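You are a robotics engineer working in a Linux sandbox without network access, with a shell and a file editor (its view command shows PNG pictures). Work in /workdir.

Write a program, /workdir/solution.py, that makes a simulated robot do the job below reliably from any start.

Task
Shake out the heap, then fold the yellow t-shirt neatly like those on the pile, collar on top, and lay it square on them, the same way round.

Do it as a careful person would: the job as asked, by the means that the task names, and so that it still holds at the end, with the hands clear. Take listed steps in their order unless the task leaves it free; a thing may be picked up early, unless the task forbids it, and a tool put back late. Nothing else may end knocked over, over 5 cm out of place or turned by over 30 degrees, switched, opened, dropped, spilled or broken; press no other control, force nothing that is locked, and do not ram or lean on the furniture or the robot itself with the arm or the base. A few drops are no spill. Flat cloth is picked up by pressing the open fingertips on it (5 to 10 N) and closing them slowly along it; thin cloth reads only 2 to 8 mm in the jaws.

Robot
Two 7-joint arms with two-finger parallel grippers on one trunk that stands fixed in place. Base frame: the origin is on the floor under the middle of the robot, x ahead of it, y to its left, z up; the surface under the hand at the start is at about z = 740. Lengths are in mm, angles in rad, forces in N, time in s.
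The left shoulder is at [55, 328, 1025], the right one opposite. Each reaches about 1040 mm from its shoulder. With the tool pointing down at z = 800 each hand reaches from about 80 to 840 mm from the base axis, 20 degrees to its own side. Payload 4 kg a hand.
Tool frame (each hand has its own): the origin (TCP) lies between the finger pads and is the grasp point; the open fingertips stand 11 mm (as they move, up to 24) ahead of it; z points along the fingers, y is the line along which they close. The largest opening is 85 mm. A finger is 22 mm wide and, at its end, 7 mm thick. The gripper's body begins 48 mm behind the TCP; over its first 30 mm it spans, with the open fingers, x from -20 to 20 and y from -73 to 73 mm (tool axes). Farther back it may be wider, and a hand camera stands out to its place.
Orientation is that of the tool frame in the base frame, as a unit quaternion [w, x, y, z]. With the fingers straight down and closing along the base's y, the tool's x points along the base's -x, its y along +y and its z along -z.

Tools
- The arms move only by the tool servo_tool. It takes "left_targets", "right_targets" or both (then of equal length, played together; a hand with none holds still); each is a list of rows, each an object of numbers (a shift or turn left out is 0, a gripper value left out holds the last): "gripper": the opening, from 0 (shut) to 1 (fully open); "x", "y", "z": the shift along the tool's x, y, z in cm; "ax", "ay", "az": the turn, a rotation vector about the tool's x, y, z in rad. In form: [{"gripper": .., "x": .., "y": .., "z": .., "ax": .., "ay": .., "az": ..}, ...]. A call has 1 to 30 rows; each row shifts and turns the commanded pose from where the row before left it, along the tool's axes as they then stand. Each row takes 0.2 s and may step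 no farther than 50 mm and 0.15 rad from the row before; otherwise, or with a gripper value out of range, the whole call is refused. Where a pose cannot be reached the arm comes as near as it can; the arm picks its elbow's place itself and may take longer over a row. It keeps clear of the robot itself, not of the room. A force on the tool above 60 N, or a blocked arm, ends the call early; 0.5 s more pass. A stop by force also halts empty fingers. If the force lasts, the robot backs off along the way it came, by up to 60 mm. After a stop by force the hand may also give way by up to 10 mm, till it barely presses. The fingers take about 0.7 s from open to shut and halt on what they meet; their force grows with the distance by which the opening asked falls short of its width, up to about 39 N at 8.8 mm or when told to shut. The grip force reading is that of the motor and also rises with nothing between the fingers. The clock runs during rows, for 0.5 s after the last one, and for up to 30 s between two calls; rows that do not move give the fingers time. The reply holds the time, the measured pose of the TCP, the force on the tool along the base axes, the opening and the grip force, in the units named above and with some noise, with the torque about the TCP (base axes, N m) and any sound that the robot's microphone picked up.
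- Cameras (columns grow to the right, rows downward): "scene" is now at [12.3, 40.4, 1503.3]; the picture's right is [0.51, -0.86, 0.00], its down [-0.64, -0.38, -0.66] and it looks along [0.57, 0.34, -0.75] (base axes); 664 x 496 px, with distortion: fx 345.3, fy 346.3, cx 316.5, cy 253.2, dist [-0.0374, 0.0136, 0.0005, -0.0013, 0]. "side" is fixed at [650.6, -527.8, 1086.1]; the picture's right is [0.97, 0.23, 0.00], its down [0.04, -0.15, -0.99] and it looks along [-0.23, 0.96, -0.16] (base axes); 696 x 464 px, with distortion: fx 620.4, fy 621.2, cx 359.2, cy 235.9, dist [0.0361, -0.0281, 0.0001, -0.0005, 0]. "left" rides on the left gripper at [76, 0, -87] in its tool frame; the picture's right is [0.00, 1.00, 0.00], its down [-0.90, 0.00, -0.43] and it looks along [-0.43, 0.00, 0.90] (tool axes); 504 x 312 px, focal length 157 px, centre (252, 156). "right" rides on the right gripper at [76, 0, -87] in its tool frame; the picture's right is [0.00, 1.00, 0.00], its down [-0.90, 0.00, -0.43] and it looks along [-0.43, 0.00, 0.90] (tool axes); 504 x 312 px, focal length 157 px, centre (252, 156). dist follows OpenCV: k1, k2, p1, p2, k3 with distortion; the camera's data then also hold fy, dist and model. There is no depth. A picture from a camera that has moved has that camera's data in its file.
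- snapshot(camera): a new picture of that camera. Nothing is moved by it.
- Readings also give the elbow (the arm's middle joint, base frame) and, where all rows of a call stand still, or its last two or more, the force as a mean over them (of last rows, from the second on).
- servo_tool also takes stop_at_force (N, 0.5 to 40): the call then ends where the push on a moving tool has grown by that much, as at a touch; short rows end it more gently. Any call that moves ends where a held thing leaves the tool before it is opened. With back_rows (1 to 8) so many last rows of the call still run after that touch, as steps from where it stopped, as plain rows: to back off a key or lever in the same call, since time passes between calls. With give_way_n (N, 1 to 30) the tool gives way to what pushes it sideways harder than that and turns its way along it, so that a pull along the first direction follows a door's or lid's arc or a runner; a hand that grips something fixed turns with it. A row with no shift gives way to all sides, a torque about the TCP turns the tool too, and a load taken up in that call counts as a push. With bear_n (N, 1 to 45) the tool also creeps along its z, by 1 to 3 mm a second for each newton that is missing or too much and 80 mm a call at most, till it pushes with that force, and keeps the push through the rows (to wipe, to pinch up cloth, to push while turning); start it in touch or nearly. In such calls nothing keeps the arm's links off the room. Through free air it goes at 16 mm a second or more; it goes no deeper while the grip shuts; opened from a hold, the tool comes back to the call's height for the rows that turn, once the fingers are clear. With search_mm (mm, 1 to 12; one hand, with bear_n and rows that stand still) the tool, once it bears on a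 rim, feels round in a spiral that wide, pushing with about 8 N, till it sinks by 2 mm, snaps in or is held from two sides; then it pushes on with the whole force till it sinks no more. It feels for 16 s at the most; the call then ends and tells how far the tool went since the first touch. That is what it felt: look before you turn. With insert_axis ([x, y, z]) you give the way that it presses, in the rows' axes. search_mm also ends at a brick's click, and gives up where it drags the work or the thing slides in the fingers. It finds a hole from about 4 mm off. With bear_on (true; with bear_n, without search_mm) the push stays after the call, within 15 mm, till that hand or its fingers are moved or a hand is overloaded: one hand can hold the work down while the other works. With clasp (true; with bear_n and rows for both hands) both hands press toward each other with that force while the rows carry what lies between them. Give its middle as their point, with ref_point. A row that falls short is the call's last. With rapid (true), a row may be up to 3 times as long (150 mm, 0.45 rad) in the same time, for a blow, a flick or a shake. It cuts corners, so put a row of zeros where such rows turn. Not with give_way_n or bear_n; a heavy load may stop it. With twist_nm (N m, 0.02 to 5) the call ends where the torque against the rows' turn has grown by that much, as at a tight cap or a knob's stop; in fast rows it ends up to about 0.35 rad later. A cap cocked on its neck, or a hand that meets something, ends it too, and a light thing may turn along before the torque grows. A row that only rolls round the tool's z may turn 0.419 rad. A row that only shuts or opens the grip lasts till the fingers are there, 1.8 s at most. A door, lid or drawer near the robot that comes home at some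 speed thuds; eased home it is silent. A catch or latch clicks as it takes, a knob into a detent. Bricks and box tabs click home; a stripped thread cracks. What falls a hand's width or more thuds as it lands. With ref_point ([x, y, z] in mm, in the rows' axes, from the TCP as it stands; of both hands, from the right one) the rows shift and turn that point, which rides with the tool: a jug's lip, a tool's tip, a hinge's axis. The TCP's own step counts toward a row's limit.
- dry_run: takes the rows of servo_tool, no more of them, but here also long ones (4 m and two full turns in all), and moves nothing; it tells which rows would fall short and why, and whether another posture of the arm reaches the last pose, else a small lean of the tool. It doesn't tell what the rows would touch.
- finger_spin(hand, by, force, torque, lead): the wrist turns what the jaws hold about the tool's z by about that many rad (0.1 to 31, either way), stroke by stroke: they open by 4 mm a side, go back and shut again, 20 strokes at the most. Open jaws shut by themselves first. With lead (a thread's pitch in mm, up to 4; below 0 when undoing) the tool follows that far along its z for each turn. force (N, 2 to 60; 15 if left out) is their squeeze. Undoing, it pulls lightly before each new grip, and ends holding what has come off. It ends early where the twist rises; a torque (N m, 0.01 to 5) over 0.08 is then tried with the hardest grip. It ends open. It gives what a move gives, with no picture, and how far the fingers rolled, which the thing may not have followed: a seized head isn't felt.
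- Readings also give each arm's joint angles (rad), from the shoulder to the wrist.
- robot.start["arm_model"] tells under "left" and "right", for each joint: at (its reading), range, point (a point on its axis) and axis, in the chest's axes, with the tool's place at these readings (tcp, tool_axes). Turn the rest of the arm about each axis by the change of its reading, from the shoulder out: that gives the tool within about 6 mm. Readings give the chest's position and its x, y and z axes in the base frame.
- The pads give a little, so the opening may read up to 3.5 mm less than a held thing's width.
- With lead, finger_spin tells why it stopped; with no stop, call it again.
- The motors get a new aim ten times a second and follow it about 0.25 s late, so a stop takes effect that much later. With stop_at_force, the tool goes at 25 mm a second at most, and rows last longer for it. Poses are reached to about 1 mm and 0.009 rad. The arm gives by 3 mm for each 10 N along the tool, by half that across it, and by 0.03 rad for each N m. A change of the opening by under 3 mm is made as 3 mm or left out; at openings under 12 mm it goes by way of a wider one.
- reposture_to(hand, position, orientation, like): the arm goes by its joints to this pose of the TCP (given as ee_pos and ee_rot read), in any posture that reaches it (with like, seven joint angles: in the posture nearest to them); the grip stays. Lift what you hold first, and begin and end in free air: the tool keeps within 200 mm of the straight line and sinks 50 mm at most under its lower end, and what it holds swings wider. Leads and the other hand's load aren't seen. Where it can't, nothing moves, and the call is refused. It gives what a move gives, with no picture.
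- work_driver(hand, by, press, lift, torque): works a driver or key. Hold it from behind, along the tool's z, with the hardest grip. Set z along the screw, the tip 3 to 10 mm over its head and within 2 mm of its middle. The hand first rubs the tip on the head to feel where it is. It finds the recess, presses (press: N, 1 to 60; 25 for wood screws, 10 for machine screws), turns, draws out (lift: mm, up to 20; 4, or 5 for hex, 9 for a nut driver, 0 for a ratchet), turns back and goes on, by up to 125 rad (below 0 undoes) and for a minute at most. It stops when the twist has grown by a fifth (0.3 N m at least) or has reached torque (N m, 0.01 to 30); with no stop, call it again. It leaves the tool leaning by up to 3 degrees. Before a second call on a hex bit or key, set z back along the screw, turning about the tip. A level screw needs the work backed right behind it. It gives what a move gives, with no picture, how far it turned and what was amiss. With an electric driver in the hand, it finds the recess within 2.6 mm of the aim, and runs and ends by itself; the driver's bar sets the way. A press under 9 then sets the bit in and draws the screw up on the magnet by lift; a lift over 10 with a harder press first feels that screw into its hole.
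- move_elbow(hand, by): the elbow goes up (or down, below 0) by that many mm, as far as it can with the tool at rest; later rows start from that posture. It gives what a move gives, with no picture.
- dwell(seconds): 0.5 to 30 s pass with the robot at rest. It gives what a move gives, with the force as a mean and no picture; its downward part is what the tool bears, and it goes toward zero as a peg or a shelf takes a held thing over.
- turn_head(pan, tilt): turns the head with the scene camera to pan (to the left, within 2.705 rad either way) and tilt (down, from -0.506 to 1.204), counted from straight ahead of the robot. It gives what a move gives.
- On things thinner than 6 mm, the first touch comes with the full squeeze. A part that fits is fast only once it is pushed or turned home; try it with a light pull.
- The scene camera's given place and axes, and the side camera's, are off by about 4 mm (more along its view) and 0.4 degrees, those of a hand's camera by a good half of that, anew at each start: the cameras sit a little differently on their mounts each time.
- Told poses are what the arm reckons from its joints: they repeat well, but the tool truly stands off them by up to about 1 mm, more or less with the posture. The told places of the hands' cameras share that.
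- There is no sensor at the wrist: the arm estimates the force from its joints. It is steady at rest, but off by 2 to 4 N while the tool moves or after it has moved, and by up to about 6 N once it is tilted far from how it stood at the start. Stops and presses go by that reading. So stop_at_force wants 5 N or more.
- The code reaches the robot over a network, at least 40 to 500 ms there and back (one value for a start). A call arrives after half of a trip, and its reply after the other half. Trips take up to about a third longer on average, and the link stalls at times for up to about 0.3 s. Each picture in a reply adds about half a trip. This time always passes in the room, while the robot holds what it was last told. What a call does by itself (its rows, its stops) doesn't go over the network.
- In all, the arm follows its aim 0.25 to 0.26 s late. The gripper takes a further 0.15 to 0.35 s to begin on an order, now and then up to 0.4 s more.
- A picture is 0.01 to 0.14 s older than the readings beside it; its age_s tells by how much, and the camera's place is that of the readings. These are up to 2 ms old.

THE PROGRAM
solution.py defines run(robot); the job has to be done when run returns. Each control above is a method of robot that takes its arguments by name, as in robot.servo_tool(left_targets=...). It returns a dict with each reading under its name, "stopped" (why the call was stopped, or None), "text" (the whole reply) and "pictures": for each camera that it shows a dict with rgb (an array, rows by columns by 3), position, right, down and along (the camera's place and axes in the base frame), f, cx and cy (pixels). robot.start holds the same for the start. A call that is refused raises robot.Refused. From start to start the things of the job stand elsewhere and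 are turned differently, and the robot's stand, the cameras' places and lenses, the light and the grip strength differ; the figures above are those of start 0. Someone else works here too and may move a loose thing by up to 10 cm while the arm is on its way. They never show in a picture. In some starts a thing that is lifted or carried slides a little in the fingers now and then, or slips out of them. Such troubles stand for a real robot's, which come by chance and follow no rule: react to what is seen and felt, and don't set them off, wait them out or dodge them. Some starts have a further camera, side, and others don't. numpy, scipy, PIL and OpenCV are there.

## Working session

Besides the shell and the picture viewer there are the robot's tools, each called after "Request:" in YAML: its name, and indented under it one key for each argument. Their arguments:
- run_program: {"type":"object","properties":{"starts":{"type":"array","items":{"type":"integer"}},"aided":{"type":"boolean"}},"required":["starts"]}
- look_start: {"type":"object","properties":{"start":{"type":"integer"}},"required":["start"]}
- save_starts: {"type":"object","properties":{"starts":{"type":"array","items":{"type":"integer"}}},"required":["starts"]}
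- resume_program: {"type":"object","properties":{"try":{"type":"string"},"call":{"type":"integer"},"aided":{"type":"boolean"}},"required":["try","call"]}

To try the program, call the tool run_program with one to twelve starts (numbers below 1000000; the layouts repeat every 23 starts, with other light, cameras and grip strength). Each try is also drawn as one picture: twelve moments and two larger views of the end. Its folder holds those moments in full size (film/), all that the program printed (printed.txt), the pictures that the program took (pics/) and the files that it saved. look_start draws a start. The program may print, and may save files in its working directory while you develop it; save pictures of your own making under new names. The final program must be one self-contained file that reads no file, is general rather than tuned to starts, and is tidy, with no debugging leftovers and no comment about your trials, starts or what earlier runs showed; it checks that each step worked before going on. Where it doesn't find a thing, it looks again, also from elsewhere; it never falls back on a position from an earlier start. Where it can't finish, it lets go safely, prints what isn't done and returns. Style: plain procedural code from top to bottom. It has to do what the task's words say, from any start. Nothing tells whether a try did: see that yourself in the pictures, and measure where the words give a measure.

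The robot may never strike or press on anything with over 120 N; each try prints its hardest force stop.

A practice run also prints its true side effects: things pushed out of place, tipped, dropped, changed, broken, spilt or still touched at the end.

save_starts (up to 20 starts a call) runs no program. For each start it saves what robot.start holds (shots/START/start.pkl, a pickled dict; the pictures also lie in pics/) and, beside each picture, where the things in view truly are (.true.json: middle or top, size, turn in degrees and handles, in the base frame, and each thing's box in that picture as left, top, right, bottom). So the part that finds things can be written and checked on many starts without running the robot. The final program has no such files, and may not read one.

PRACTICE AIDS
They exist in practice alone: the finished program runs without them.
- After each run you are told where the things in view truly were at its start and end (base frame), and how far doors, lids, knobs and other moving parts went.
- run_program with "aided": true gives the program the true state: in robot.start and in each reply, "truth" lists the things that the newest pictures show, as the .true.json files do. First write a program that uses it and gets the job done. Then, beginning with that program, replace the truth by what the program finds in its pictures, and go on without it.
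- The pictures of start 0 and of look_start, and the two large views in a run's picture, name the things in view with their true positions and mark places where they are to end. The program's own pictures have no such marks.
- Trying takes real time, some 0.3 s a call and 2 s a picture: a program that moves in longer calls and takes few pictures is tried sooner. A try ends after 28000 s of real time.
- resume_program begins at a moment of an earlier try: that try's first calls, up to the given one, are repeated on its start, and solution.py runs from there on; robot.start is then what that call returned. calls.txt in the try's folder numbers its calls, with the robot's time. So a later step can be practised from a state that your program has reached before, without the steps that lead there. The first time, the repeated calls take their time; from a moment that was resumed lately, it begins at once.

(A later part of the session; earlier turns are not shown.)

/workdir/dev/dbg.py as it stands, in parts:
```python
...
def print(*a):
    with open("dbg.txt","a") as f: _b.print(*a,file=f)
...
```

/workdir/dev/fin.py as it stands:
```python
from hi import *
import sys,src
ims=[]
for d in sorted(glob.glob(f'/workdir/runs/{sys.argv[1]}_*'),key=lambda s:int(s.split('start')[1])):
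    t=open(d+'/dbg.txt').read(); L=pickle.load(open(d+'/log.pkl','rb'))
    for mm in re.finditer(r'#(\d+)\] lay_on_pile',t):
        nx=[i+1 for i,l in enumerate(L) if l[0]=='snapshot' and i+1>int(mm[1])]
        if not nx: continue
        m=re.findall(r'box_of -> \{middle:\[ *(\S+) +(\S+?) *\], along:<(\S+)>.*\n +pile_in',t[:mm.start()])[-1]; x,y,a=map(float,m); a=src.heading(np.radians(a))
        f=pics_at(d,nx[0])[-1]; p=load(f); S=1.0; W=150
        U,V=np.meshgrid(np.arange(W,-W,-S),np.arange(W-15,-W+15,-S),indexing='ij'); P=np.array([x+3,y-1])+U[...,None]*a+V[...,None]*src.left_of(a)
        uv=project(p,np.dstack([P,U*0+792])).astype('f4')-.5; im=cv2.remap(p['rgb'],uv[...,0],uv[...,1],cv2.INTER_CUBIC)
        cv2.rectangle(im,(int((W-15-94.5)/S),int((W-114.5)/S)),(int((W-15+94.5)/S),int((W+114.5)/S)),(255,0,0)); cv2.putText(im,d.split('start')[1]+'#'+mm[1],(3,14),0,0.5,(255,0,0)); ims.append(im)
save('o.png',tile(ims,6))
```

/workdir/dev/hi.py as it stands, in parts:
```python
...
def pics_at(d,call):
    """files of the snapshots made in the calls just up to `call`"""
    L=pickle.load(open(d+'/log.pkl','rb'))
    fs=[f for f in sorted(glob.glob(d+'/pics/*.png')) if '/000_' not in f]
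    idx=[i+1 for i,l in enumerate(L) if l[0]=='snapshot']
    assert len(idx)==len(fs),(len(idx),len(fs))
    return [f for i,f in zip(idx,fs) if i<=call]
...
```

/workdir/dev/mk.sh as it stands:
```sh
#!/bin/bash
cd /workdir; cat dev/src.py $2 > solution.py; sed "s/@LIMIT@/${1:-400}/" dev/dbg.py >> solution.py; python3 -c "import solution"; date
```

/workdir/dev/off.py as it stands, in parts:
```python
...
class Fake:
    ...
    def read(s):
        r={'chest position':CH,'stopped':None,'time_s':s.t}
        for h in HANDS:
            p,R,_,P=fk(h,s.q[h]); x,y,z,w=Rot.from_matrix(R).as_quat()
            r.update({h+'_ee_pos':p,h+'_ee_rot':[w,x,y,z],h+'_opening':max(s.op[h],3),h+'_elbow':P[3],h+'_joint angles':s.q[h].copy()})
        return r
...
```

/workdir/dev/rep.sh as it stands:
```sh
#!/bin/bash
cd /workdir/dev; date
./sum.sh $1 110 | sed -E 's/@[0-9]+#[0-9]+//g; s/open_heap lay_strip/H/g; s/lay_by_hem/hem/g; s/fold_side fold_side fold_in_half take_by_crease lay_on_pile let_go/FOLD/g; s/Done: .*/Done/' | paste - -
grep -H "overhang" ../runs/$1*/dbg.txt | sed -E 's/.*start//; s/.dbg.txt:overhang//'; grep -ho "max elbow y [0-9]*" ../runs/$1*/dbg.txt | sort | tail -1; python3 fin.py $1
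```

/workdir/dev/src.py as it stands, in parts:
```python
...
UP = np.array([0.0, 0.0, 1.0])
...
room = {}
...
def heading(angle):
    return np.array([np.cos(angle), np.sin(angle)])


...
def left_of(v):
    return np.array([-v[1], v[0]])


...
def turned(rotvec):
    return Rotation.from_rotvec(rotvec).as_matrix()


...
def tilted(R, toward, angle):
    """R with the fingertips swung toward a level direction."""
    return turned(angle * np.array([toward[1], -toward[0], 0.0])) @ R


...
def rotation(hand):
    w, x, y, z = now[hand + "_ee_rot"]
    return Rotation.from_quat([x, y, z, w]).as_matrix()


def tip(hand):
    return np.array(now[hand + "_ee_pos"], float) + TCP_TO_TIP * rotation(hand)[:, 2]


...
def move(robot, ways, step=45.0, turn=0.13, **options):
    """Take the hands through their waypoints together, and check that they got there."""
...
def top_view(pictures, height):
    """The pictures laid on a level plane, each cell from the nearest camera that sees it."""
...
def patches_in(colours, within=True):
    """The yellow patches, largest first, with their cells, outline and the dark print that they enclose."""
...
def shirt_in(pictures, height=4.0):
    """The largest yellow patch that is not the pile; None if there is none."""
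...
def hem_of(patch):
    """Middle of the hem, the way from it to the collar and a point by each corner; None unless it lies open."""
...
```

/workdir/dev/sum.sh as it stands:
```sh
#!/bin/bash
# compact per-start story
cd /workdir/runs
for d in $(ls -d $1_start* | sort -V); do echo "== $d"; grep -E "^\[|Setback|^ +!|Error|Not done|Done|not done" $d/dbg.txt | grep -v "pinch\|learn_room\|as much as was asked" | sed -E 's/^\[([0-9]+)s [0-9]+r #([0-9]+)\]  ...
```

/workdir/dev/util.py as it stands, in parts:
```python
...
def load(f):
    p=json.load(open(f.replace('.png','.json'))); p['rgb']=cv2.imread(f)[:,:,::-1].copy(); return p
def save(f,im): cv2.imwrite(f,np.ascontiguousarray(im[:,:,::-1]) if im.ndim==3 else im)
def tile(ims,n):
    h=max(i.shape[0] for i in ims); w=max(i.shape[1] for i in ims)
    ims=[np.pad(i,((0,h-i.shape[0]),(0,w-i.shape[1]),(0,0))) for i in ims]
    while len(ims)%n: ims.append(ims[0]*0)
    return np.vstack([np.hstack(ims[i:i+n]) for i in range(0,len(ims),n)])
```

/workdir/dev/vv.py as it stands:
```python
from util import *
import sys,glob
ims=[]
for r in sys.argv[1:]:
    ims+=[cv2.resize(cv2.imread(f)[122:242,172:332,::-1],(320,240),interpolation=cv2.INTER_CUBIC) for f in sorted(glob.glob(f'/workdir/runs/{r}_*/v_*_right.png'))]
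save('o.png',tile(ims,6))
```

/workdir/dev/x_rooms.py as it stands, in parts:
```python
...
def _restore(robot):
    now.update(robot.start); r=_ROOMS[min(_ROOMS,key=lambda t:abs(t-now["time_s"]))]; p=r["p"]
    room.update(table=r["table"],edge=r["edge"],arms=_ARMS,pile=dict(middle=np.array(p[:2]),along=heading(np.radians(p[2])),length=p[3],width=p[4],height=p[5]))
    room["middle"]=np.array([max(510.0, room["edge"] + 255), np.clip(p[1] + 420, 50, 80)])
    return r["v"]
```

View /workdir/dev/o.png

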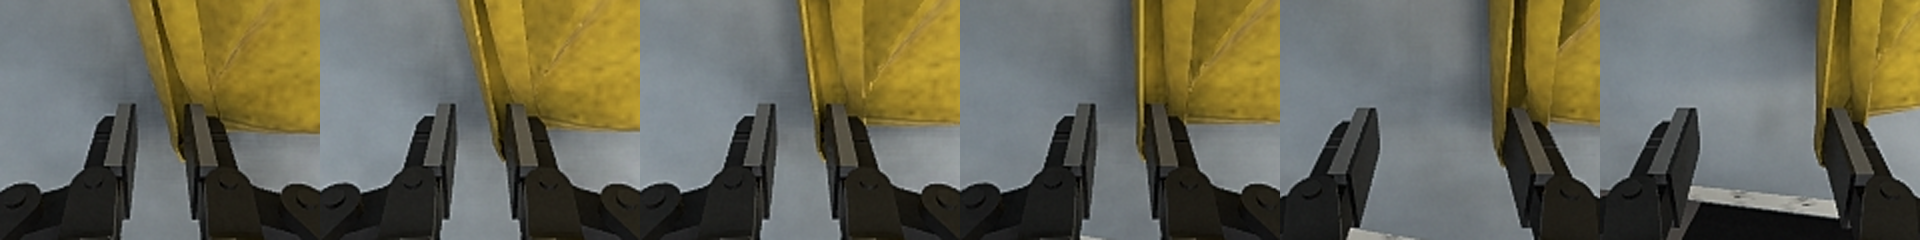

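```bash
cd /workdir/dev; cat > x_test.py <<'E'

def run(robot):
    v=_restore(robot)
    n=[0]
    def snap():
        cv2.imwrite(f"v_{n[0]}_right.png",robot.snapshot(camera="right")["pictures"]["right"]["rgb"][...,::-1]); n[0]+=1
    here=tip("right"); R=rotation("right"); R2=tilted(R,[0,-1],0.3); R3=tilted(R,[0,-1],0.55)
    for w in ([(here,None,20)]*3, [(here+[0,10,4],R2,20)],[(here+[0,30,6],R2,20)],[(here+[0,50,12],R2,20)],[(here+[0,55,45],R2,20)],[(here+[0,55,45],turned(0.9*UP)@R2,20)]):
        move(robot,{"right":w}); snap()
E
./mk.sh 900 "dev/x_rooms.py dev/x_test.py"
```

```text
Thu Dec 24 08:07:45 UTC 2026
```

Request:
resume_program:
  try: "032_start55"
  call: 55

```text
start 55: the program ran to its end; ended at 142 s after 12 calls; force stops 0; side effects: tee is still touched; picture: runs/035_start55/film.png
truly, at the start (base frame, mm): yellow t-shirt middle [585.0, 441.0, 772.0], its own corners (two of the hem, then the upper outer ends) [[555.0, 515.0, 741.0], [586.0, 449.0, 741.0], [508.0, 362.0, 741.0], [639.0, 518.0, 741.0]], the middle of its top edge [591.0, 355.0, 745.0], 20% lying open
truly, at the end (base frame, mm): yellow t-shirt middle [514.0, 76.0, 747.0], its own corners (two of the hem, then the upper outer ends) [[354.0, 280.0, 797.0], [671.0, 248.0, 745.0], [737.0, -35.0, 742.0], [354.0, -52.0, 764.0]], the middle of its top edge [509.0, -118.0, 742.0], 87% lying open; black filament spool middle [930.0, 505.0, 770.0], turned -65.0 degrees; yellow filament spool middle [930.0, 501.0, 830.0], turned -105.0 degrees
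```

```bash
cd /workdir/dev; python3 vv.py 035; cat ../runs/035*/dbg.txt | cut -c1-200
```

```text
      ! 11 servo_tool ['right hand out of reach, approached as far as the arm can: row 4 (row 4: the arm would meet the other arm; short by 1.0 mm and 0.122 rad)']
room {table:739.80, edge:246.00, pile:{middle:[ 447.3 -356.6], along:<8.5>, length:218.97, width:183.76, height:40.30}, middle:[510.   63.4]} max elbow y 305.0 real 97
```

View /workdir/dev/o.png

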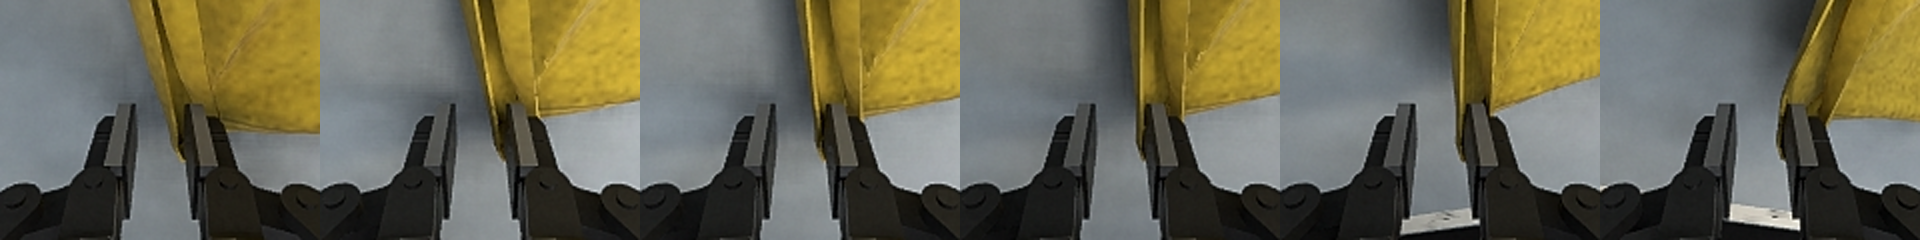

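```bash
cd /workdir/dev; python3 - <<'E'
import pickle,re,glob,numpy as np
from scipy.spatial.transform import Rotation as R
np.set_printoptions(precision=1,suppress=True)
def rot(r,h):
    w,x,y,z=r[h+'_ee_rot']; return R.from_quat([x,y,z,w]).as_matrix()
def tip(r,h): return np.array(r[h+'_ee_pos'])+24*rot(r,h)[:,2]
for d in sorted(glob.glob('/workdir/runs/032_*'))+sorted(glob.glob('/workdir/runs/02[123]_*')):
    t=open(d+'/dbg.txt').read(); L=pickle.load(open(d+'/log.pkl','rb'))
    for m in re.finditer(r'#(\d+)\] lay_by_hem',t):
        n=int(m[1])
        if n+14>len(L): continue
        nx=re.search(r'\] (fold_side|open_heap|lay_by_hem|let_go)',t[m.end():])
        r=L[n+2][2]; q=L[n+3][2]
        print(d[-11:],n,nx and nx[1][:9],'F',r['left_wrist_force'][2],r['right_wrist_force'][2],'open',q['left_opening'],q['right_opening'],tip(r,'right'),rot(r,'right')[:2,2].round(2).tolist())
E
```

```text
032_start46 46 fold_side F 4.2 3.2 open 2.4 2.0 [ 653.  -144.1  740.1] [0.0, 0.0]
032_start50 46 fold_side F 4.3 2.3 open 2.6 2.9 [ 666.1 -136.6  740. ] [-0.0, -0.0]
032_start53 71 open_heap F 2.7 3.9 open 3.0 2.3 [ 651.8 -133.8  740.2] [-0.0, -0.0]
032_start53 125 open_heap F 2.3 2.6 open 2.7 2.3 [ 637.6 -153.4  740.5] [0.01, 0.0]
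032_start53 163 fold_side F 0.7 0.8 open 2.7 1.9 [ 683.8 -138.   740.5] [0.01, -0.0]
032_start55 46 open_heap F 4.3 4.5 open 4.0 1.9 [ 687.4 -101.6  740. ] [0.01, 0.0]
032_start55 100 fold_side F 2.9 4.4 open 4.0 2.5 [ 633.7 -145.8  739.6] [-0.01, 0.0]
032_start56 46 fold_side F 3.2 5.8 open 3.1 4.4 [ 698.4 -135.7  738.5] [-0.0, -0.0]
032_start56 158 fold_side F 4.9 4.0 open 3.7 2.4 [ 695.  -148.6  738.9] [0.0, 0.0]
032_start58 46 fold_side F 4.7 0.4 open 2.5 2.5 [ 650.7 -139.7  739.8] [0.01, -0.0]
032_start60 46 fold_side F 1.1 3.4 open 2.0 2.0 [ 650.6 -147.2  739.6] [-0.0, 0.0]
032_start61 46 fold_side F 1.0 2.9 open 2.7 1.9 [ 668.5 -135.6  740.1] [0.0, 0.01]
032_start61 131 fold_side F 1.1 2.7 open 3.4 2.3 [ 675.8 -115.   740.2] [0.0, -0.0]
032_start63 71 fold_side F 3.3 2.8 open 2.3 2.3 [ 636.5 -176.9  739.4] [-0.0, -0.0]
032_start65 46 fold_side F 3.9 3.4 open 2.8 2.3 [ 670.3 -131.4  740.7] [0.0, 0.0]
032_start68 55 open_heap F 3.5 2.9 open 2.9 2.9 [ 679.  -135.8  740.8] [0.0, 0.0]
032_start68 93 fold_side F 2.9 4.5 open 2.6 2.9 [ 680.9 -144.6  740.3] [0.0, 0.01]
032_start71 47 fold_side F 3.4 2.2 open 2.7 2.0 [ 749.1 -129.8  742.2] [0.06, 0.01]
021_start10 45 fold_side F 3.7 3.3 open 3.6 2.5 [ 695.7 -135.   739.7] [-0.01, 0.01]
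021_start10 83 lay_by_he F 4.0 3.8 open 2.9 3.2 [472.2 175.3 739.9] [0.0, 0.0]
021_start10 102 let_go F 6.3 1.5 open 4.0 0.0 [701.6 274.8 753.3] [0.38, 0.37]
021_start10 121 fold_side F 5.4 3.4 open 3.6 4.4 [501.2 141.1 739.7] [-0.0, -0.0]
021_start11 45 open_heap F 3.7 2.5 open 4.8 2.4 [ 671.6 -129.9  740.4] [0.0, 0.01]
021_start11 97 fold_side F 2.4 2.5 open 4.0 2.4 [ 655.3 -156.6  740.1] [-0.0, -0.0]
021_start13 45 fold_side F 6.1 2.7 open 3.1 3.1 [ 648.5 -142.3  740.4] [0.0, 0.0]
021_start15 45 fold_side F 1.7 3.4 open 3.5 2.4 [ 664.1 -123.6  739.8] [0.0, -0.0]
021_start16 69 fold_side F 5.2 4.4 open 4.1 2.7 [ 656.2 -136.6  740.2] [0.0, -0.0]
021_start17 60 fold_side F 4.2 6.8 open 4.1 4.8 [ 658.8 -161.8  739.2] [0.0, 0.0]
021_start19 45 fold_side F 4.1 2.6 open 3.2 4.4 [ 659.7 -135.9  740.2] [0.0, -0.0]
/021_start2 45 fold_side F 0.7 -0.5 open 4.1 2.7 [ 751.6 -121.5  741.9] [0.07, 0.02]
021_start20 45 fold_side F 2.7 2.7 open 3.3 3.9 [ 649.9 -140.   740.3] [-0.0, 0.0]
/021_start3 45 fold_side F 0.2 2.7 open 2.7 3.5 [ 664.2 -127.8  740.5] [0.0, -0.0]
/021_start7 69 fold_side F 3.7 5.4 open 2.6 1.7 [ 654.7 -143.9  740.1] [0.01, -0.0]
/021_start8 45 fold_side F 3.5 2.4 open 3.3 4.8 [ 642.8 -150.9  740.2] [-0.0, 0.0]
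022_start21 46 fold_side F 4.3 5.9 open 2.8 3.2 [ 656.6 -145.6  740.2] [0.0, -0.0]
022_start22 62 fold_side F 6.4 3.4 open 2.8 2.3 [666.  -90.  739.9] [-0.0, -0.0]
022_start23 46 fold_side F 5.8 0.4 open 3.1 4.4 [ 661.9 -134.7  739.4] [0.0, -0.0]
022_start23 163 fold_side F 5.7 2.6 open 4.4 2.7 [318.1 162.7 739.3] [-0.0, -0.0]
022_start25 46 fold_side F 3.2 2.9 open 4.0 1.6 [ 750.1 -137.8  741.4] [0.06, 0.02]
022_start26 46 fold_side F 4.2 1.1 open 3.6 2.1 [ 645.3 -156.3  740.2] [0.0, 0.0]
022_start28 46 fold_side F 3.1 2.8 open 2.9 2.0 [ 651.3 -148.1  739.7] [-0.01, -0.0]
022_start30 62 fold_side F 4.1 4.1 open 2.8 2.8 [ 653.  -159.2  740.1] [0.01, 0.01]
022_start33 46 lay_by_he F 2.4 4.5 open 3.7 1.7 [ 689.5 -149.9  740.2] [0.0, -0.0]
022_start33 60 fold_side F 3.3 4.2 open 3.1 3.1 [416.6 249.1 740.6] [0.01, 0.0]
022_start34 46 fold_side F 1.9 2.2 open 2.8 2.0 [ 668.2 -138.9  739.9] [0.0, 0.01]
022_start38 46 fold_side F 2.4 4.2 open 3.6 2.0 [ 671.6 -128.   739.9] [0.0, -0.0]
022_start38 163 fold_side F 1.8 5.7 open 2.4 2.4 [ 632.7 -168.8  739.6] [-0.01, -0.0]
022_start39 62 fold_side F 3.0 2.1 open 4.0 2.7 [ 651.9 -106.9  740.2] [0.0, 0.0]
022_start40 62 fold_side F 3.8 4.9 open 3.2 2.0 [ 679.5 -134.8  740.2] [0.0, 0.0]
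022_start40 163 fold_side F 3.3 3.9 open 2.8 2.8 [ 656.1 -132.6  740.2] [0.0, 0.0]
023_start24 46 fold_side F 1.8 4.2 open 2.5 2.5 [ 634.6 -143.5  740.1] [0.0, 0.0]
023_start27 46 fold_side F 2.8 4.8 open 4.0 4.3 [ 663.4 -133.4  739.7] [-0.01, 0.01]
023_start27 163 fold_side F 2.1 4.4 open 4.0 2.5 [ 637.  -150.1  740. ] [0.0, 0.0]
023_start29 46 lay_by_he F 3.1 5.3 open 3.0 2.3 [ 674.8 -130.6  740.3] [0.0, 0.0]
023_start29 60 fold_side F 2.7 5.6 open 3.0 4.2 [379.  241.7 740.6] [0.01, 0.0]
023_start31 46 fold_side F 4.3 5.0 open 4.3 2.3 [ 648.5 -144.5  739.2] [-0.0, -0.0]
023_start32 46 fold_side F 3.9 3.1 open 2.7 2.1 [ 668.9 -120.8  740. ] [-0.0, -0.01]
023_start35 46 fold_side F 1.4 5.8 open 3.1 2.5 [ 670.7 -129.   739.5] [-0.01, 0.0]
023_start36 46 fold_side F 3.1 1.3 open 4.0 3.6 [ 636.9 -155.8  740.7] [0.0, 0.01]
023_start37 46 fold_side F 1.7 2.3 open 2.4 2.4 [ 676.6 -124.3  740.3] [0.0, 0.0]
023_start41 46 fold_side F 2.5 2.2 open 2.7 2.4 [ 649.9 -149.   740.5] [0.0, -0.0]
023_start42 47 fold_side F 1.7 3.3 open 3.2 4.0 [ 661.6 -129.9  739.6] [-0.01, 0.0]
023_start42 183 let_go F 1.8 4.6 open 0.0 4.0 [ 643.9 -154.5  740. ] [0.0, -0.0]
023_start42 238 fold_side F 4.4 3.7 open 2.8 2.4 [ 602.1 -157.4  740.2] [-0.0, -0.0]
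023_start43 46 fold_side F -0.4 5.0 open 2.3 4.0 [ 652.8 -139.3  740.1] [0.0, -0.0]
023_start48 46 fold_side F 3.5 2.3 open 3.1 2.1 [ 767.2 -134.7  742.8] [0.1, 0.03]
```

```bash
cd /workdir/dev; grep -n -A22 "^def hem_of" src_023.py; cat t12.py; cat hi.py
```

```text
597:def hem_of(patch):
598-    """Middle of the hem, its half width and the way from it to the collar, where it lies open with both corners."""
599-    best, hem = 0.86, None
600-    for (a, _), (b, _) in itertools.permutations(corners_of(patch), 2):
601-        span = np.linalg.norm(b - a)
602-        axes = np.array([unit(b - a), left_of(unit(b - a))])
603-        u, v = ((patch["cells"] - a) @ axes.T).T
604-        band = u[(v > 20) & (v < 50)]
605-        if span < 0.7 * HEM_WIDTH or not len(band) or not 0.85 < np.ptp(band) / HEM_WIDTH < 1.1:
606-            continue
607-        middle, half = a + (band.min() + band.max()) / 2 * axes[0], np.ptp(band) / 2
608-        u, v = np.linspace(14 - half, half - 14, 30), np.linspace(20, 130, 15)
609-        inside = [np.column_stack([u, 0 * u + 22])] + [np.column_stack([0 * v + s * (half - 18), v]) for s in (-1, 1)]
610-        outside = [np.column_stack([u, 0 * u - 12])] + [np.column_stack([0 * v + s * (half + 22), v]) for s in (-1, 1)]
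611-        score = covered(patch, middle + np.vstack(inside) @ axes) - covered(patch, middle + np.vstack(outside) @ axes)
612-        score += span / 2e4
613-        if score > best:
614-            best, hem = score, {"middle": middle, "up": axes[1], "half": half}
615-    return hem
616-
617-
618-def lay_strip(robot, hand):
619-    """Lift the shirt by one hand, shake it and draw it out along the table."""
from hi import *
import src,src_023
out=pickle.load(open('/tmp/spreads.pkl','rb')); ims=[]
for name,sh,col,tr in out:
    a,b=src_023.hem_of(sh),src.hem_of(sh)
    if a is None or b is None or np.linalg.norm(a['middle']-b['middle'])>8 or a['up']@b['up']<.998:
        im=col.copy()
        if b:
            for e in b['corners']:
                px=lambda p:(int((p[1]+900)/2-300),int((p[0]-100)/2-60)); cv2.line(im,px(e),px(e+27*b['up']),(255,0,0),3)
        im=cv2.resize(im[::-1,::-1],None,fx=.6,fy=.6,interpolation=cv2.INTER_AREA); cv2.putText(im,name+(' old' if a else ''),(3,12),0,0.4,(255,0,0)); ims.append(im)
save('o.png',tile(ims,8)); print(len(ims))
from util import *
import glob,re,pickle
def pics_at(d,call):
    """files of the snapshots made in the calls just up to `call`"""
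    L=pickle.load(open(d+'/log.pkl','rb'))
    fs=[f for f in sorted(glob.glob(d+'/pics/*.png')) if '/000_' not in f]
    idx=[i+1 for i,l in enumerate(L) if l[0]=='snapshot']
    assert len(idx)==len(fs),(len(idx),len(fs))
    return [f for i,f in zip(idx,fs) if i<=call]
if __name__=='__main__':
    ims=[]
    for s,c in ((10,51),(10,60),(10,69),(12,51),(12,60),(4,51),(1,51),(9,51)):
        f=pics_at(f'/workdir/runs/013_start{s}',c)[-1]; p=load(f); x,y=p['position'][:2]
        im=top(p,750,x-270,x+270,y-140,y+130,0.7); cv2.putText(im,f'{s} {c}',(3,14),0,0.5,(255,0,0)); ims.append(im)
    save('o.png',tile(ims[:4],4))
```

```bash
cd /workdir/dev; python3 - <<'E'
from hi import *
import src,src_023
np.set_printoptions(precision=1,suppress=True)
out=pickle.load(open('/tmp/spreads.pkl','rb')); D=[]
for name,sh,col,tr in out:
    a,b=src_023.hem_of(sh),src.hem_of(sh)
    if a is None or b is None or np.linalg.norm(a['middle']-b['middle'])>12: continue
    l=src.left_of(a['up'])
    for e in b['corners']:
        s=np.sign((e-a['middle'])@l); old=a['middle']+s*(a['half']-19)*l
        D.append(((e-old)@a['up'],(e-old)@l*-s))
D=np.array(D); print(len(D),D.mean(0),D.std(0))
E
```

```text
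276 [-1.9  0.3] [2.9 1.1]
```

```bash
cd /workdir/dev; ./rep.sh 032 | tail -15; grep -H "box_of" ../runs/032*/dbg.txt | awk '{print}' | sed -E 's/.*start//; s/.dbg.txt: *box_of ->//' | grep -E "along:<-(8|9|7|10)[0-9]\." 
```

```text
== 032_start68	H lay_strip spread hem H spread hem FOLD Done
== 032_start71	! 1 move_elbow ['left hand OOR: row 1'] H spread hem FOLD take_off_pile lay_strip let_go H lay_strip spread H spread spread H spread spread 
46 [ 1.4 13.4  3.   5.9] [2.3 6.  1.5] [-5.2 10.5  3.8] [ 4.5 12.8]
50 [12.8 -1.3  9.8 10.2] [3.9 1.2 1.2] [-10.1   4.4  -2.7] [10.2  8.5]
53 [ 6.6 20.1  5.   7.6] [2.  6.1 4.6] [ 2.2 11.4  7.8] [-14.7  15.9]
55 [12.3 10.5  9.6 12. ] [1.6 1.9 1.1] [-3.5  3.8 -0.9] [ 6.6 15.2]
56 [1.6 7.9 1.3 5.8] [2.3 4.5 3.4] [-5.7 -6.5 -8.3] [-5.1 10.7]
58 [12.   8.4 11.4  2.2] [3.7 5.8 3.3] [-8.7 11.8 -8. ] [ 5.3 11.1]
60 [12.  12.3 16.7  8.3] [2.  2.8 0.6] [-5.3  7.4  1.3] [ 3.6 10.9]
61 [ 9.8 15.8 -1.   6.3] [2.9 6.3 1.4] [-6.  11.6  2.1] [ 4.8 11. ]
63 [19.5 -2.   5.9 12.6] [4.2 0.7 1.7] [-8.1 -0.7 -4.6] [21.1 12.9]
65 [ 9.   4.9  2.7 15. ] [2.1 2.1 2.3] [-5.8  7.3 -5.8] [10.3 23.8]
68 [-1.5  8.3  2.8 -2.2] [1.5 2.  0.2] [-3.7  5.6  0.8] [-7.7  5. ]
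71 [11.4  4.   1.8 13.3] [0.7 1.7 4.1] [ 1.3  4.9 11.5] [18.  21.6]
max elbow y 423
46 {middle:[524.6 -57.9], along:<-89.3>, length:213.13, width:189.29, fill:0.93}
50 {middle:[521.2 -50.6], along:<-88.5>, length:206.91, width:184.29, fill:0.96}
53 {middle:[512.9 -47. ], along:<-90.6>, length:216.38, width:192.99, fill:0.92}
55 {middle:[528.9 -28.8], along:<-89.0>, length:215.05, width:197.64, fill:0.93}
56 {middle:[542.5 -54.1], along:<-93.9>, length:213.64, width:186.71, fill:0.94}
58 {middle:[488.2 -42.6], along:<-95.8>, length:207.90, width:189.40, fill:0.95}
60 {middle:[513.3 -50.9], along:<-92.2>, length:217.24, width:189.25, fill:0.95}
61 {middle:[518.  -51.1], along:<-89.6>, length:227.82, width:217.06, fill:0.83}
61 {middle:[520.2 -53. ], along:<-88.1>, length:217.05, width:190.74, fill:0.95}
63 {middle:[532. -43.], along:<-87.2>, length:212.20, width:190.19, fill:0.94}
65 {middle:[518.  -45.3], along:<-90.0>, length:212.65, width:186.00, fill:0.94}
68 {middle:[513.3 -54.4], along:<-91.2>, length:214.92, width:185.77, fill:0.94}
71 {middle:[616.4 -43.1], along:<-89.6>, length:215.58, width:185.59, fill:0.92}
```

View /workdir/dev/o.png

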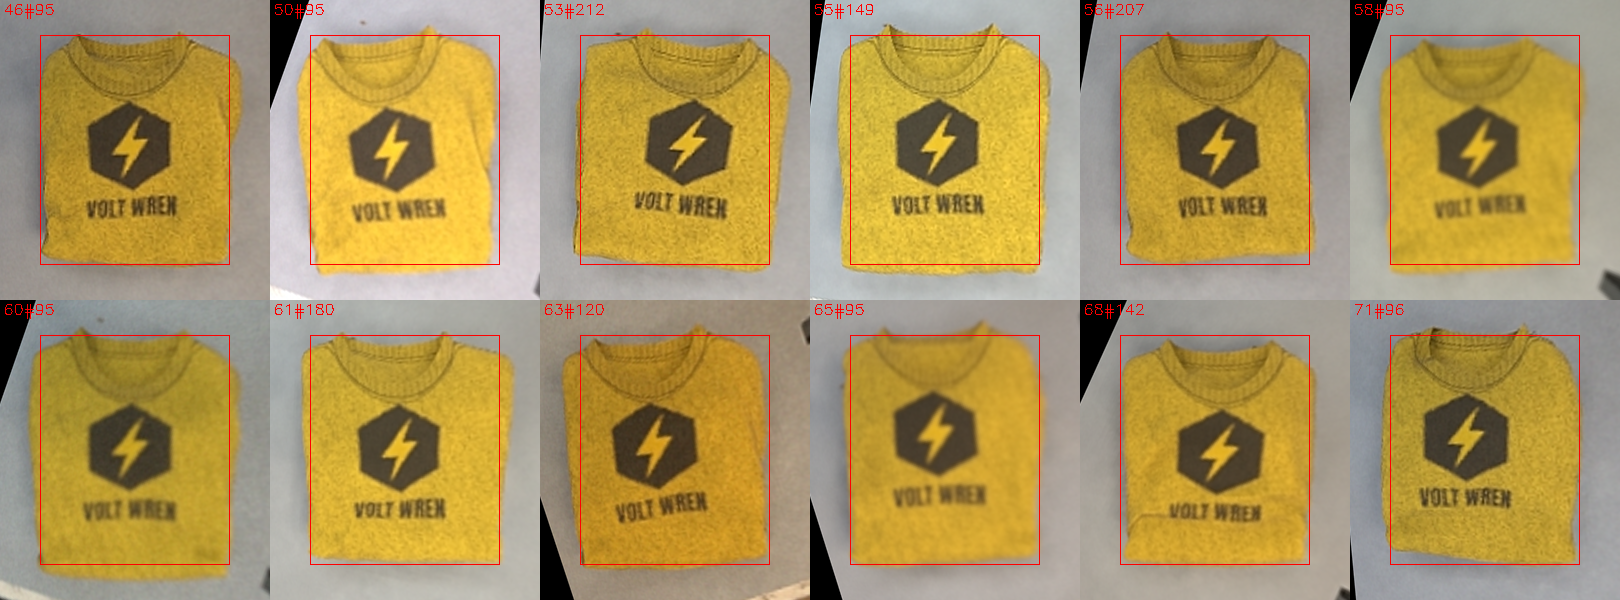

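```bash
cd /workdir; ls shots | head -30; f=$(ls shots/0/pics/*scene*.true.json | head -1); python3 -c "
import json,sys
for t in json.load(open('$f')): print(t)
" | cut -c1-700; cat dev/t14.py
```

```text
0
1
10
11
12
13
14
15
16
17
18
19
2
20
21
22
3
4
5
6
7
8
9
time_s
things
from hi import *
import src,sys
from src import *
rows=[]
for run,(ht,st) in {'022':(14,-1),'023':(16,9)}.items():
  for d in sorted(glob.glob(f'/workdir/runs/{run}_*')):
    t=open(d+'/dbg.txt').read(); L=pickle.load(open(d+'/log.pkl','rb'))
    m=re.findall(r'box_of -> \{middle:\[ *(\S+) +(-[3-5]\d\d\S*?) *\], along:<(\S+)>',t)[1]; x,y,a=map(float,m)
    room.update(table=740.,edge=200.,pile=dict(middle=np.array([x,y]),along=heading(np.radians(a)),length=215,width=181,height=42))
    for mm in re.finditer(r'#(\d+)\] fold_side .*origin:\[(.*?)\], up:<(.*?)>.*, (-?1)\]\n.*left:\[\[(.*?)\].*right:\[\[(.*?)\].*\n +\{.*\n +shirt_in',t):
        A=lambda s:np.array(s.split(),float); o=A(mm[2]); up=heading(np.radians(float(mm[3]))); side=int(mm[4]); out=side*left_of(up)
        nx=[i+2 for i,l in enumerate(L[:-1]) if l[0]=='snapshot' and i+1>int(mm[1])][0]
        sh=shirt_in([dict(p,rgb=p['rgb'][:165].copy()) for p in map(load,pics_at(d,nx)[-2:])],8)
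        u,v=((sh['cells']-o)@np.array([out,up]).T).T; e=A(mm[6])-o
        c=[u[abs(v-k)<8].max(initial=0) for k in(30,210,300,365)]
        rows.append((side,e@out,e@up,c[0]-(90.5-ht),c[1]-90.5+(ht+2*st)/3,c[2]-(90.5-st),c[3]-(90.5-st),int(run),int(d.split('start')[1])))
rows=np.array(sorted(rows)); np.set_printoptions(precision=0,suppress=True,threshold=9999); print(rows.round().astype(int))
```

```bash
cd /workdir; for s in 0 4; do for f in shots/$s/pics/*.true.json; do python3 -c "
import json,sys
for t in json.load(open('$f'))['things']:
    if 'spool' not in t['name']: print(t)
" | cut -c1-500; done; done | sort -u | cut -c1-420 | head -12
cd dev; python3 - <<'E'
from hi import *
import src,sys
from src import *
np.set_printoptions(precision=0,suppress=True,linewidth=200)
ims=[]
for d in sorted(glob.glob('/workdir/runs/032_*')):
    t=open(d+'/dbg.txt').read(); L=pickle.load(open(d+'/log.pkl','rb'))
    m=re.findall(r'box_of -> \{middle:\[ *(\S+) +(-[3-5]\d\d\S*?) *\], along:<(\S+)>, length:(\S+), width:(\S+),',t)[1]; x,y,a,l,w=map(float,m)
    room.update(table=740.,edge=200.,pile=dict(middle=np.array([x,y]),along=heading(np.radians(a)),length=215,width=181,height=42))
    for mm in re.finditer(r'#(\d+)\] fold_in_half .*origin:\[(.*?)\], up:<(.*?)>',t):
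        A=lambda s:np.array(s.split(),float); o=A(mm[2]); up=heading(np.radians(float(mm[3]))); out=left_of(up)
        sh=shirt_in([dict(p,rgb=p['rgb'][:165].copy()) for p in map(load,pics_at(d,int(mm[1]))[-2:])],8)
        u,v=((sh['cells']-o)@np.array([out,up]).T).T
        print(d[-2:],l,w,np.array([[(s*u)[abs(v-k)<8].max(initial=0) for k in(30,120,210,300,365)] for s in (1,-1)]).ravel(),round(v.max()))
E
```

```text
{'name': 'yellow t-shirt', 'centre': [628.0, 331.0, 772.0], 'corners': [[508.0, 289.0, 748.0], [579.0, 234.0, 742.0], [731.0, 396.0, 743.0], [684.0, 429.0, 744.0]], 'top_z': 851.0, 'own_corners': [[628.0, 410.0, 741.0], [632.0, 337.0, 741.0], [527.0, 286.0, 741.0], [708.0, 382.0, 741.0]], 'lies_open': 0.2, 'neck': [601.0, 248.0, 745.0], 'box': [215, 193, 282, 260]}
{'name': 'yellow t-shirt', 'centre': [628.0, 331.0, 772.0], 'corners': [[508.0, 289.0, 748.0], [579.0, 234.0, 742.0], [731.0, 396.0, 743.0], [684.0, 429.0, 744.0]], 'top_z': 851.0, 'own_corners': [[628.0, 410.0, 741.0], [632.0, 337.0, 741.0], [527.0, 286.0, 741.0], [708.0, 382.0, 741.0]], 'lies_open': 0.2, 'neck': [601.0, 248.0, 745.0], 'box': [328, 169, 400, 241]}
{'name': 'yellow t-shirt', 'centre': [628.0, 331.0, 772.0], 'corners': [[508.0, 289.0, 748.0], [579.0, 234.0, 742.0], [731.0, 396.0, 743.0], [684.0, 429.0, 744.0]], 'top_z': 851.0, 'own_corners': [[628.0, 410.0, 741.0], [632.0, 337.0, 741.0], [527.0, 286.0, 741.0], [708.0, 382.0, 741.0]], 'lies_open': 0.2, 'neck': [601.0, 248.0, 745.0], 'box': [396, 305, 557, 407]}
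{'name': 'yellow t-shirt', 'centre': [628.0, 331.0, 772.0], 'corners': [[508.0, 289.0, 748.0], [579.0, 234.0, 742.0], [731.0, 396.0, 743.0], [684.0, 429.0, 744.0]], 'top_z': 851.0, 'own_corners': [[628.0, 410.0, 741.0], [632.0, 337.0, 741.0], [527.0, 286.0, 741.0], [708.0, 382.0, 741.0]], 'lies_open': 0.2, 'neck': [601.0, 248.0, 745.0]}
{'name': 'yellow t-shirt', 'centre': [671.0, 347.0, 772.0], 'corners': [[551.0, 304.0, 748.0], [623.0, 249.0, 742.0], [773.0, 413.0, 743.0], [726.0, 445.0, 744.0]], 'top_z': 851.0, 'own_corners': [[670.0, 426.0, 741.0], [675.0, 353.0, 741.0], [571.0, 301.0, 741.0], [750.0, 398.0, 741.0]], 'lies_open': 0.21, 'neck': [645.0, 264.0, 745.0], 'box': [214, 207, 273, 259]}
{'name': 'yellow t-shirt', 'centre': [671.0, 347.0, 772.0], 'corners': [[551.0, 304.0, 748.0], [623.0, 249.0, 742.0], [773.0, 413.0, 743.0], [726.0, 445.0, 744.0]], 'top_z': 851.0, 'own_corners': [[670.0, 426.0, 741.0], [675.0, 353.0, 741.0], [571.0, 301.0, 741.0], [750.0, 398.0, 741.0]], 'lies_open': 0.21, 'neck': [645.0, 264.0, 745.0], 'box': [297, 232, 339, 286]}
{'name': 'yellow t-shirt', 'centre': [671.0, 347.0, 772.0], 'corners': [[551.0, 304.0, 748.0], [623.0, 249.0, 742.0], [773.0, 413.0, 743.0], [726.0, 445.0, 744.0]], 'top_z': 851.0, 'own_corners': [[670.0, 426.0, 741.0], [675.0, 353.0, 741.0], [571.0, 301.0, 741.0], [750.0, 398.0, 741.0]], 'lies_open': 0.21, 'neck': [645.0, 264.0, 745.0], 'box': [322, 167, 375, 223]}
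{'name': 'yellow t-shirt', 'centre': [671.0, 347.0, 772.0], 'corners': [[551.0, 304.0, 748.0], [623.0, 249.0, 742.0], [773.0, 413.0, 743.0], [726.0, 445.0, 744.0]], 'top_z': 851.0, 'own_corners': [[670.0, 426.0, 741.0], [675.0, 353.0, 741.0], [571.0, 301.0, 741.0], [750.0, 398.0, 741.0]], 'lies_open': 0.21, 'neck': [645.0, 264.0, 745.0], 'box': [440, 311, 627, 419]}
46 215.46 181.71 [89. 93. 94. 91. 90. 80. 83. 89. 92. 94.] 427
50 215.58 180.86 [86. 92. 93. 91. 97. 84. 84. 87. 87. 87.] 426
53 218.72 183.4 [83. 90. 92. 91. 87. 83. 89. 94. 94. 97.] 430
55 218.97 183.76 [ 88.  94. 100.  99. 102.  87.  88.  90.  92.  97.] 418
56 213.29 179.16 [85. 93. 93. 83. 81. 77. 81. 85. 89. 89.] 427
58 213.34 179.32 [88. 91. 92. 90. 96. 80. 84. 86. 90. 93.] 417
60 215.81 181.46 [85. 88. 91. 91. 94. 79. 78. 86. 89. 95.] 424
61 217.11 182.59 [88. 91. 95. 94. 94. 83. 90. 89. 90. 94.] 418
61 217.11 182.59 [79. 88. 92. 97. 97. 83. 89. 91. 89. 92.] 434
63 217.47 183.06 [87. 94. 92. 95. 97. 84. 87. 92. 92. 92.] 427
65 214.79 180.33 [84. 84. 86. 87. 80. 82. 85. 90. 92. 92.] 424
68 216.11 181.32 [76. 82. 85. 92. 90. 82. 86. 89. 90. 96.] 429
71 214.47 180.95 [87. 95. 98. 94. 88. 75. 80. 86. 89. 91.] 422
```

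```bash
cd /workdir/dev; python3 - <<'E'
from util import *
import glob,re
ims=[]
x0,x1,y0,y1=200,1000,-380,440
for d,t0,t1 in (("032_start71",315,700),("032_start63",365,600),("032_start56",158,345)):
    for f in sorted(glob.glob(f'/workdir/runs/{d}/map*shir*.jpg')):
        t=int(re.search(r'_(\d+)s_',f)[1]); n=int(re.search(r'map(\d+)',f)[1])
        if t0<t<t1 and not glob.glob(f'/workdir/runs/{d}/map{n+1:02d}*pile*'):
            im=cv2.imread(f)[:,:,::-1]
            im=cv2.resize(im[(1100-x1)//2:(1100-x0)//2,(700-y1)//2:(700-y0)//2],None,fx=.55,fy=.55,interpolation=cv2.INTER_AREA)
            cv2.putText(im,d.split('start')[-1]+' '+f.split('/')[-1][3:-4],(3,12),0,0.42,(255,0,0)); ims.append(im)
save('/workdir/dev/o.png',tile(ims,8))
E
```

```text
(no output)
```

View /workdir/dev/o.png

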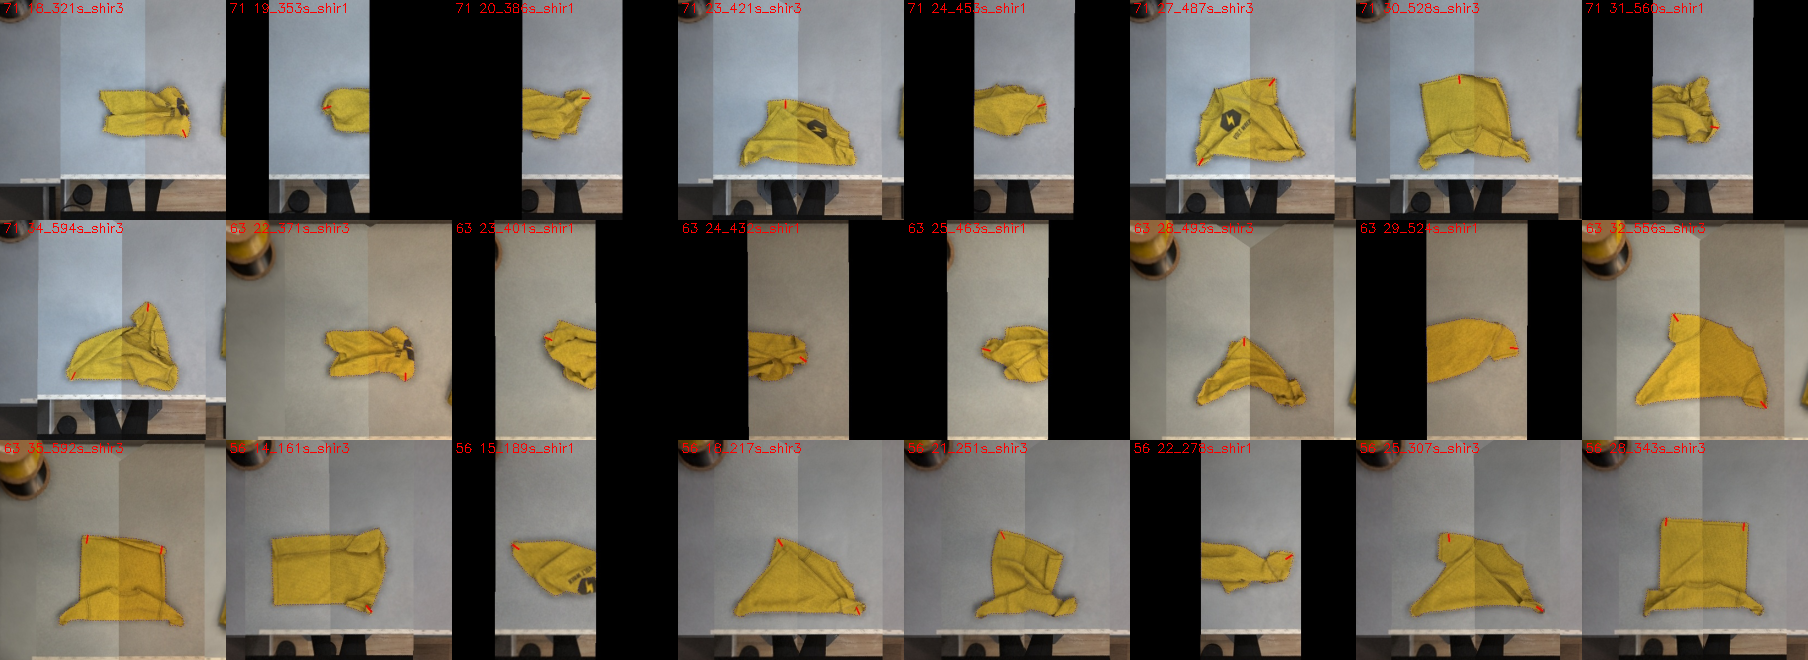

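```bash
cd /workdir/dev; python3 - <<'E'
from hi import *
import src,sys
from src import *
np.set_printoptions(precision=0,suppress=True,linewidth=200)
for d in sorted(glob.glob('/workdir/runs/032_*')+glob.glob('/workdir/runs/022_*')):
    t=open(d+'/dbg.txt').read()
    room.update(table=740.,edge=200.)
    fs=pics_at(d,23)
    sc=[f for f in fs if 'scene' in f][-1]
    ps=patches_in(top_view([load(sc)],15.0))
    hs=[dict(p,rgb=p['rgb'][:165].copy()) for p in map(load,fs[-2:])]
    p2=patches_in(top_view(hs+[load(sc)],4.0))
    print(d[-2:],[(int(p['area']),p['middle'].astype(int).tolist()) for p in ps],[int(p['area']) for p in p2], min(int(a) for a in re.findall(r'shirt_in -> patch\(area=(\d+)',t)))
E
```

```text
21 [(42780, [436, -536]), (30084, [583, 284]), (6788, [868, 391]), (2896, [925, 295])] [44024, 29148, 7748] 29132
22 [(42268, [506, -460]), (30228, [581, 326]), (7632, [937, 444]), (3612, [995, 353])] [43528, 29232, 7568] 28816
23 [(41448, [508, -445]), (32784, [641, 337]), (8180, [949, 451]), (3892, [1004, 362])] [42680, 28124, 3036] 28228
25 [(41704, [596, -468]), (33752, [701, 356]), (9332, [1053, 456])] [42984, 28568, 8468] 28620
26 [(41468, [408, -480]), (30548, [594, 251]), (7488, [881, 390]), (2916, [935, 300])] [42688, 29420, 3660] 29428
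28 [(41184, [409, -513]), (32132, [623, 261]), (7148, [877, 391]), (3108, [931, 299])] [42404, 29468, 5144] 29480
30 [(41904, [457, -451]), (31108, [622, 310]), (13064, [966, 418])] [43128, 28956, 5976] 28896
33 [(42572, [573, -540]), (31072, [673, 283]), (8380, [1012, 388]), (3172, [1057, 296])] [43828, 29188, 4580] 29212
34 [(40832, [485, -484]), (32652, [692, 281]), (7368, [943, 402]), (3104, [997, 308])] [42012, 28804, 3260] 28824
38 [(41728, [460, -481]), (31944, [600, 293]), (8412, [943, 406]), (3420, [998, 313])] [42976, 29492, 8792] 29528
39 [(41352, [432, -468]), (30416, [539, 344]), (6968, [889, 446]), (3480, [947, 355])] [42612, 28972, 7088] 27108
40 [(40424, [404, -488]), (29132, [574, 284]), (6616, [885, 384]), (2732, [939, 290])] [41672, 28420, 3784] 17160
46 [(41704, [496, -459]), (31760, [628, 325]), (7956, [932, 437]), (3732, [989, 347])] [42888, 29180, 6076] 29168
50 [(42652, [470, -468]), (33708, [686, 358]), (13184, [967, 426])] [43932, 29832, 6080] 29848
53 [(40700, [447, -454]), (29656, [611, 297]), (7812, [931, 429]), (3536, [983, 343])] [41880, 29424, 4932] 26752
55 [(41572, [459, -360]), (34392, [606, 454]), (11112, [981, 519])] [42788, 34316, 12984] 34332
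56 [(42524, [566, -528]), (31480, [664, 291]), (11984, [1014, 368])] [43792, 29544, 5024, 2640] 29712
58 [(41396, [446, -496]), (32368, [616, 270]), (7088, [877, 396]), (3488, [931, 303])] [42584, 28968, 3024] 29020
60 [(40516, [393, -409]), (32264, [606, 395]), (7028, [872, 492]), (3664, [932, 404])] [41688, 29548, 5904, 3464] 29612
61 [(41512, [454, -486]), (31544, [599, 291]), (7888, [942, 402]), (3360, [995, 309])] [42796, 29528, 5292] 17968
63 [(40132, [395, -472]), (29888, [570, 293]), (12132, [897, 360])] [41356, 29560, 4880, 3228] 29348
65 [(41144, [410, -521]), (31528, [547, 362]), (6744, [878, 386]), (2896, [931, 291])] [42376, 29112, 4928] 29076
68 [(42688, [498, -465]), (30340, [576, 323]), (12112, [952, 408])] [43976, 28704, 7320, 2680] 23124
71 [(41024, [588, -466]), (32564, [690, 347]), (11312, [1043, 421])] [42224, 28064, 7276] 24092
```

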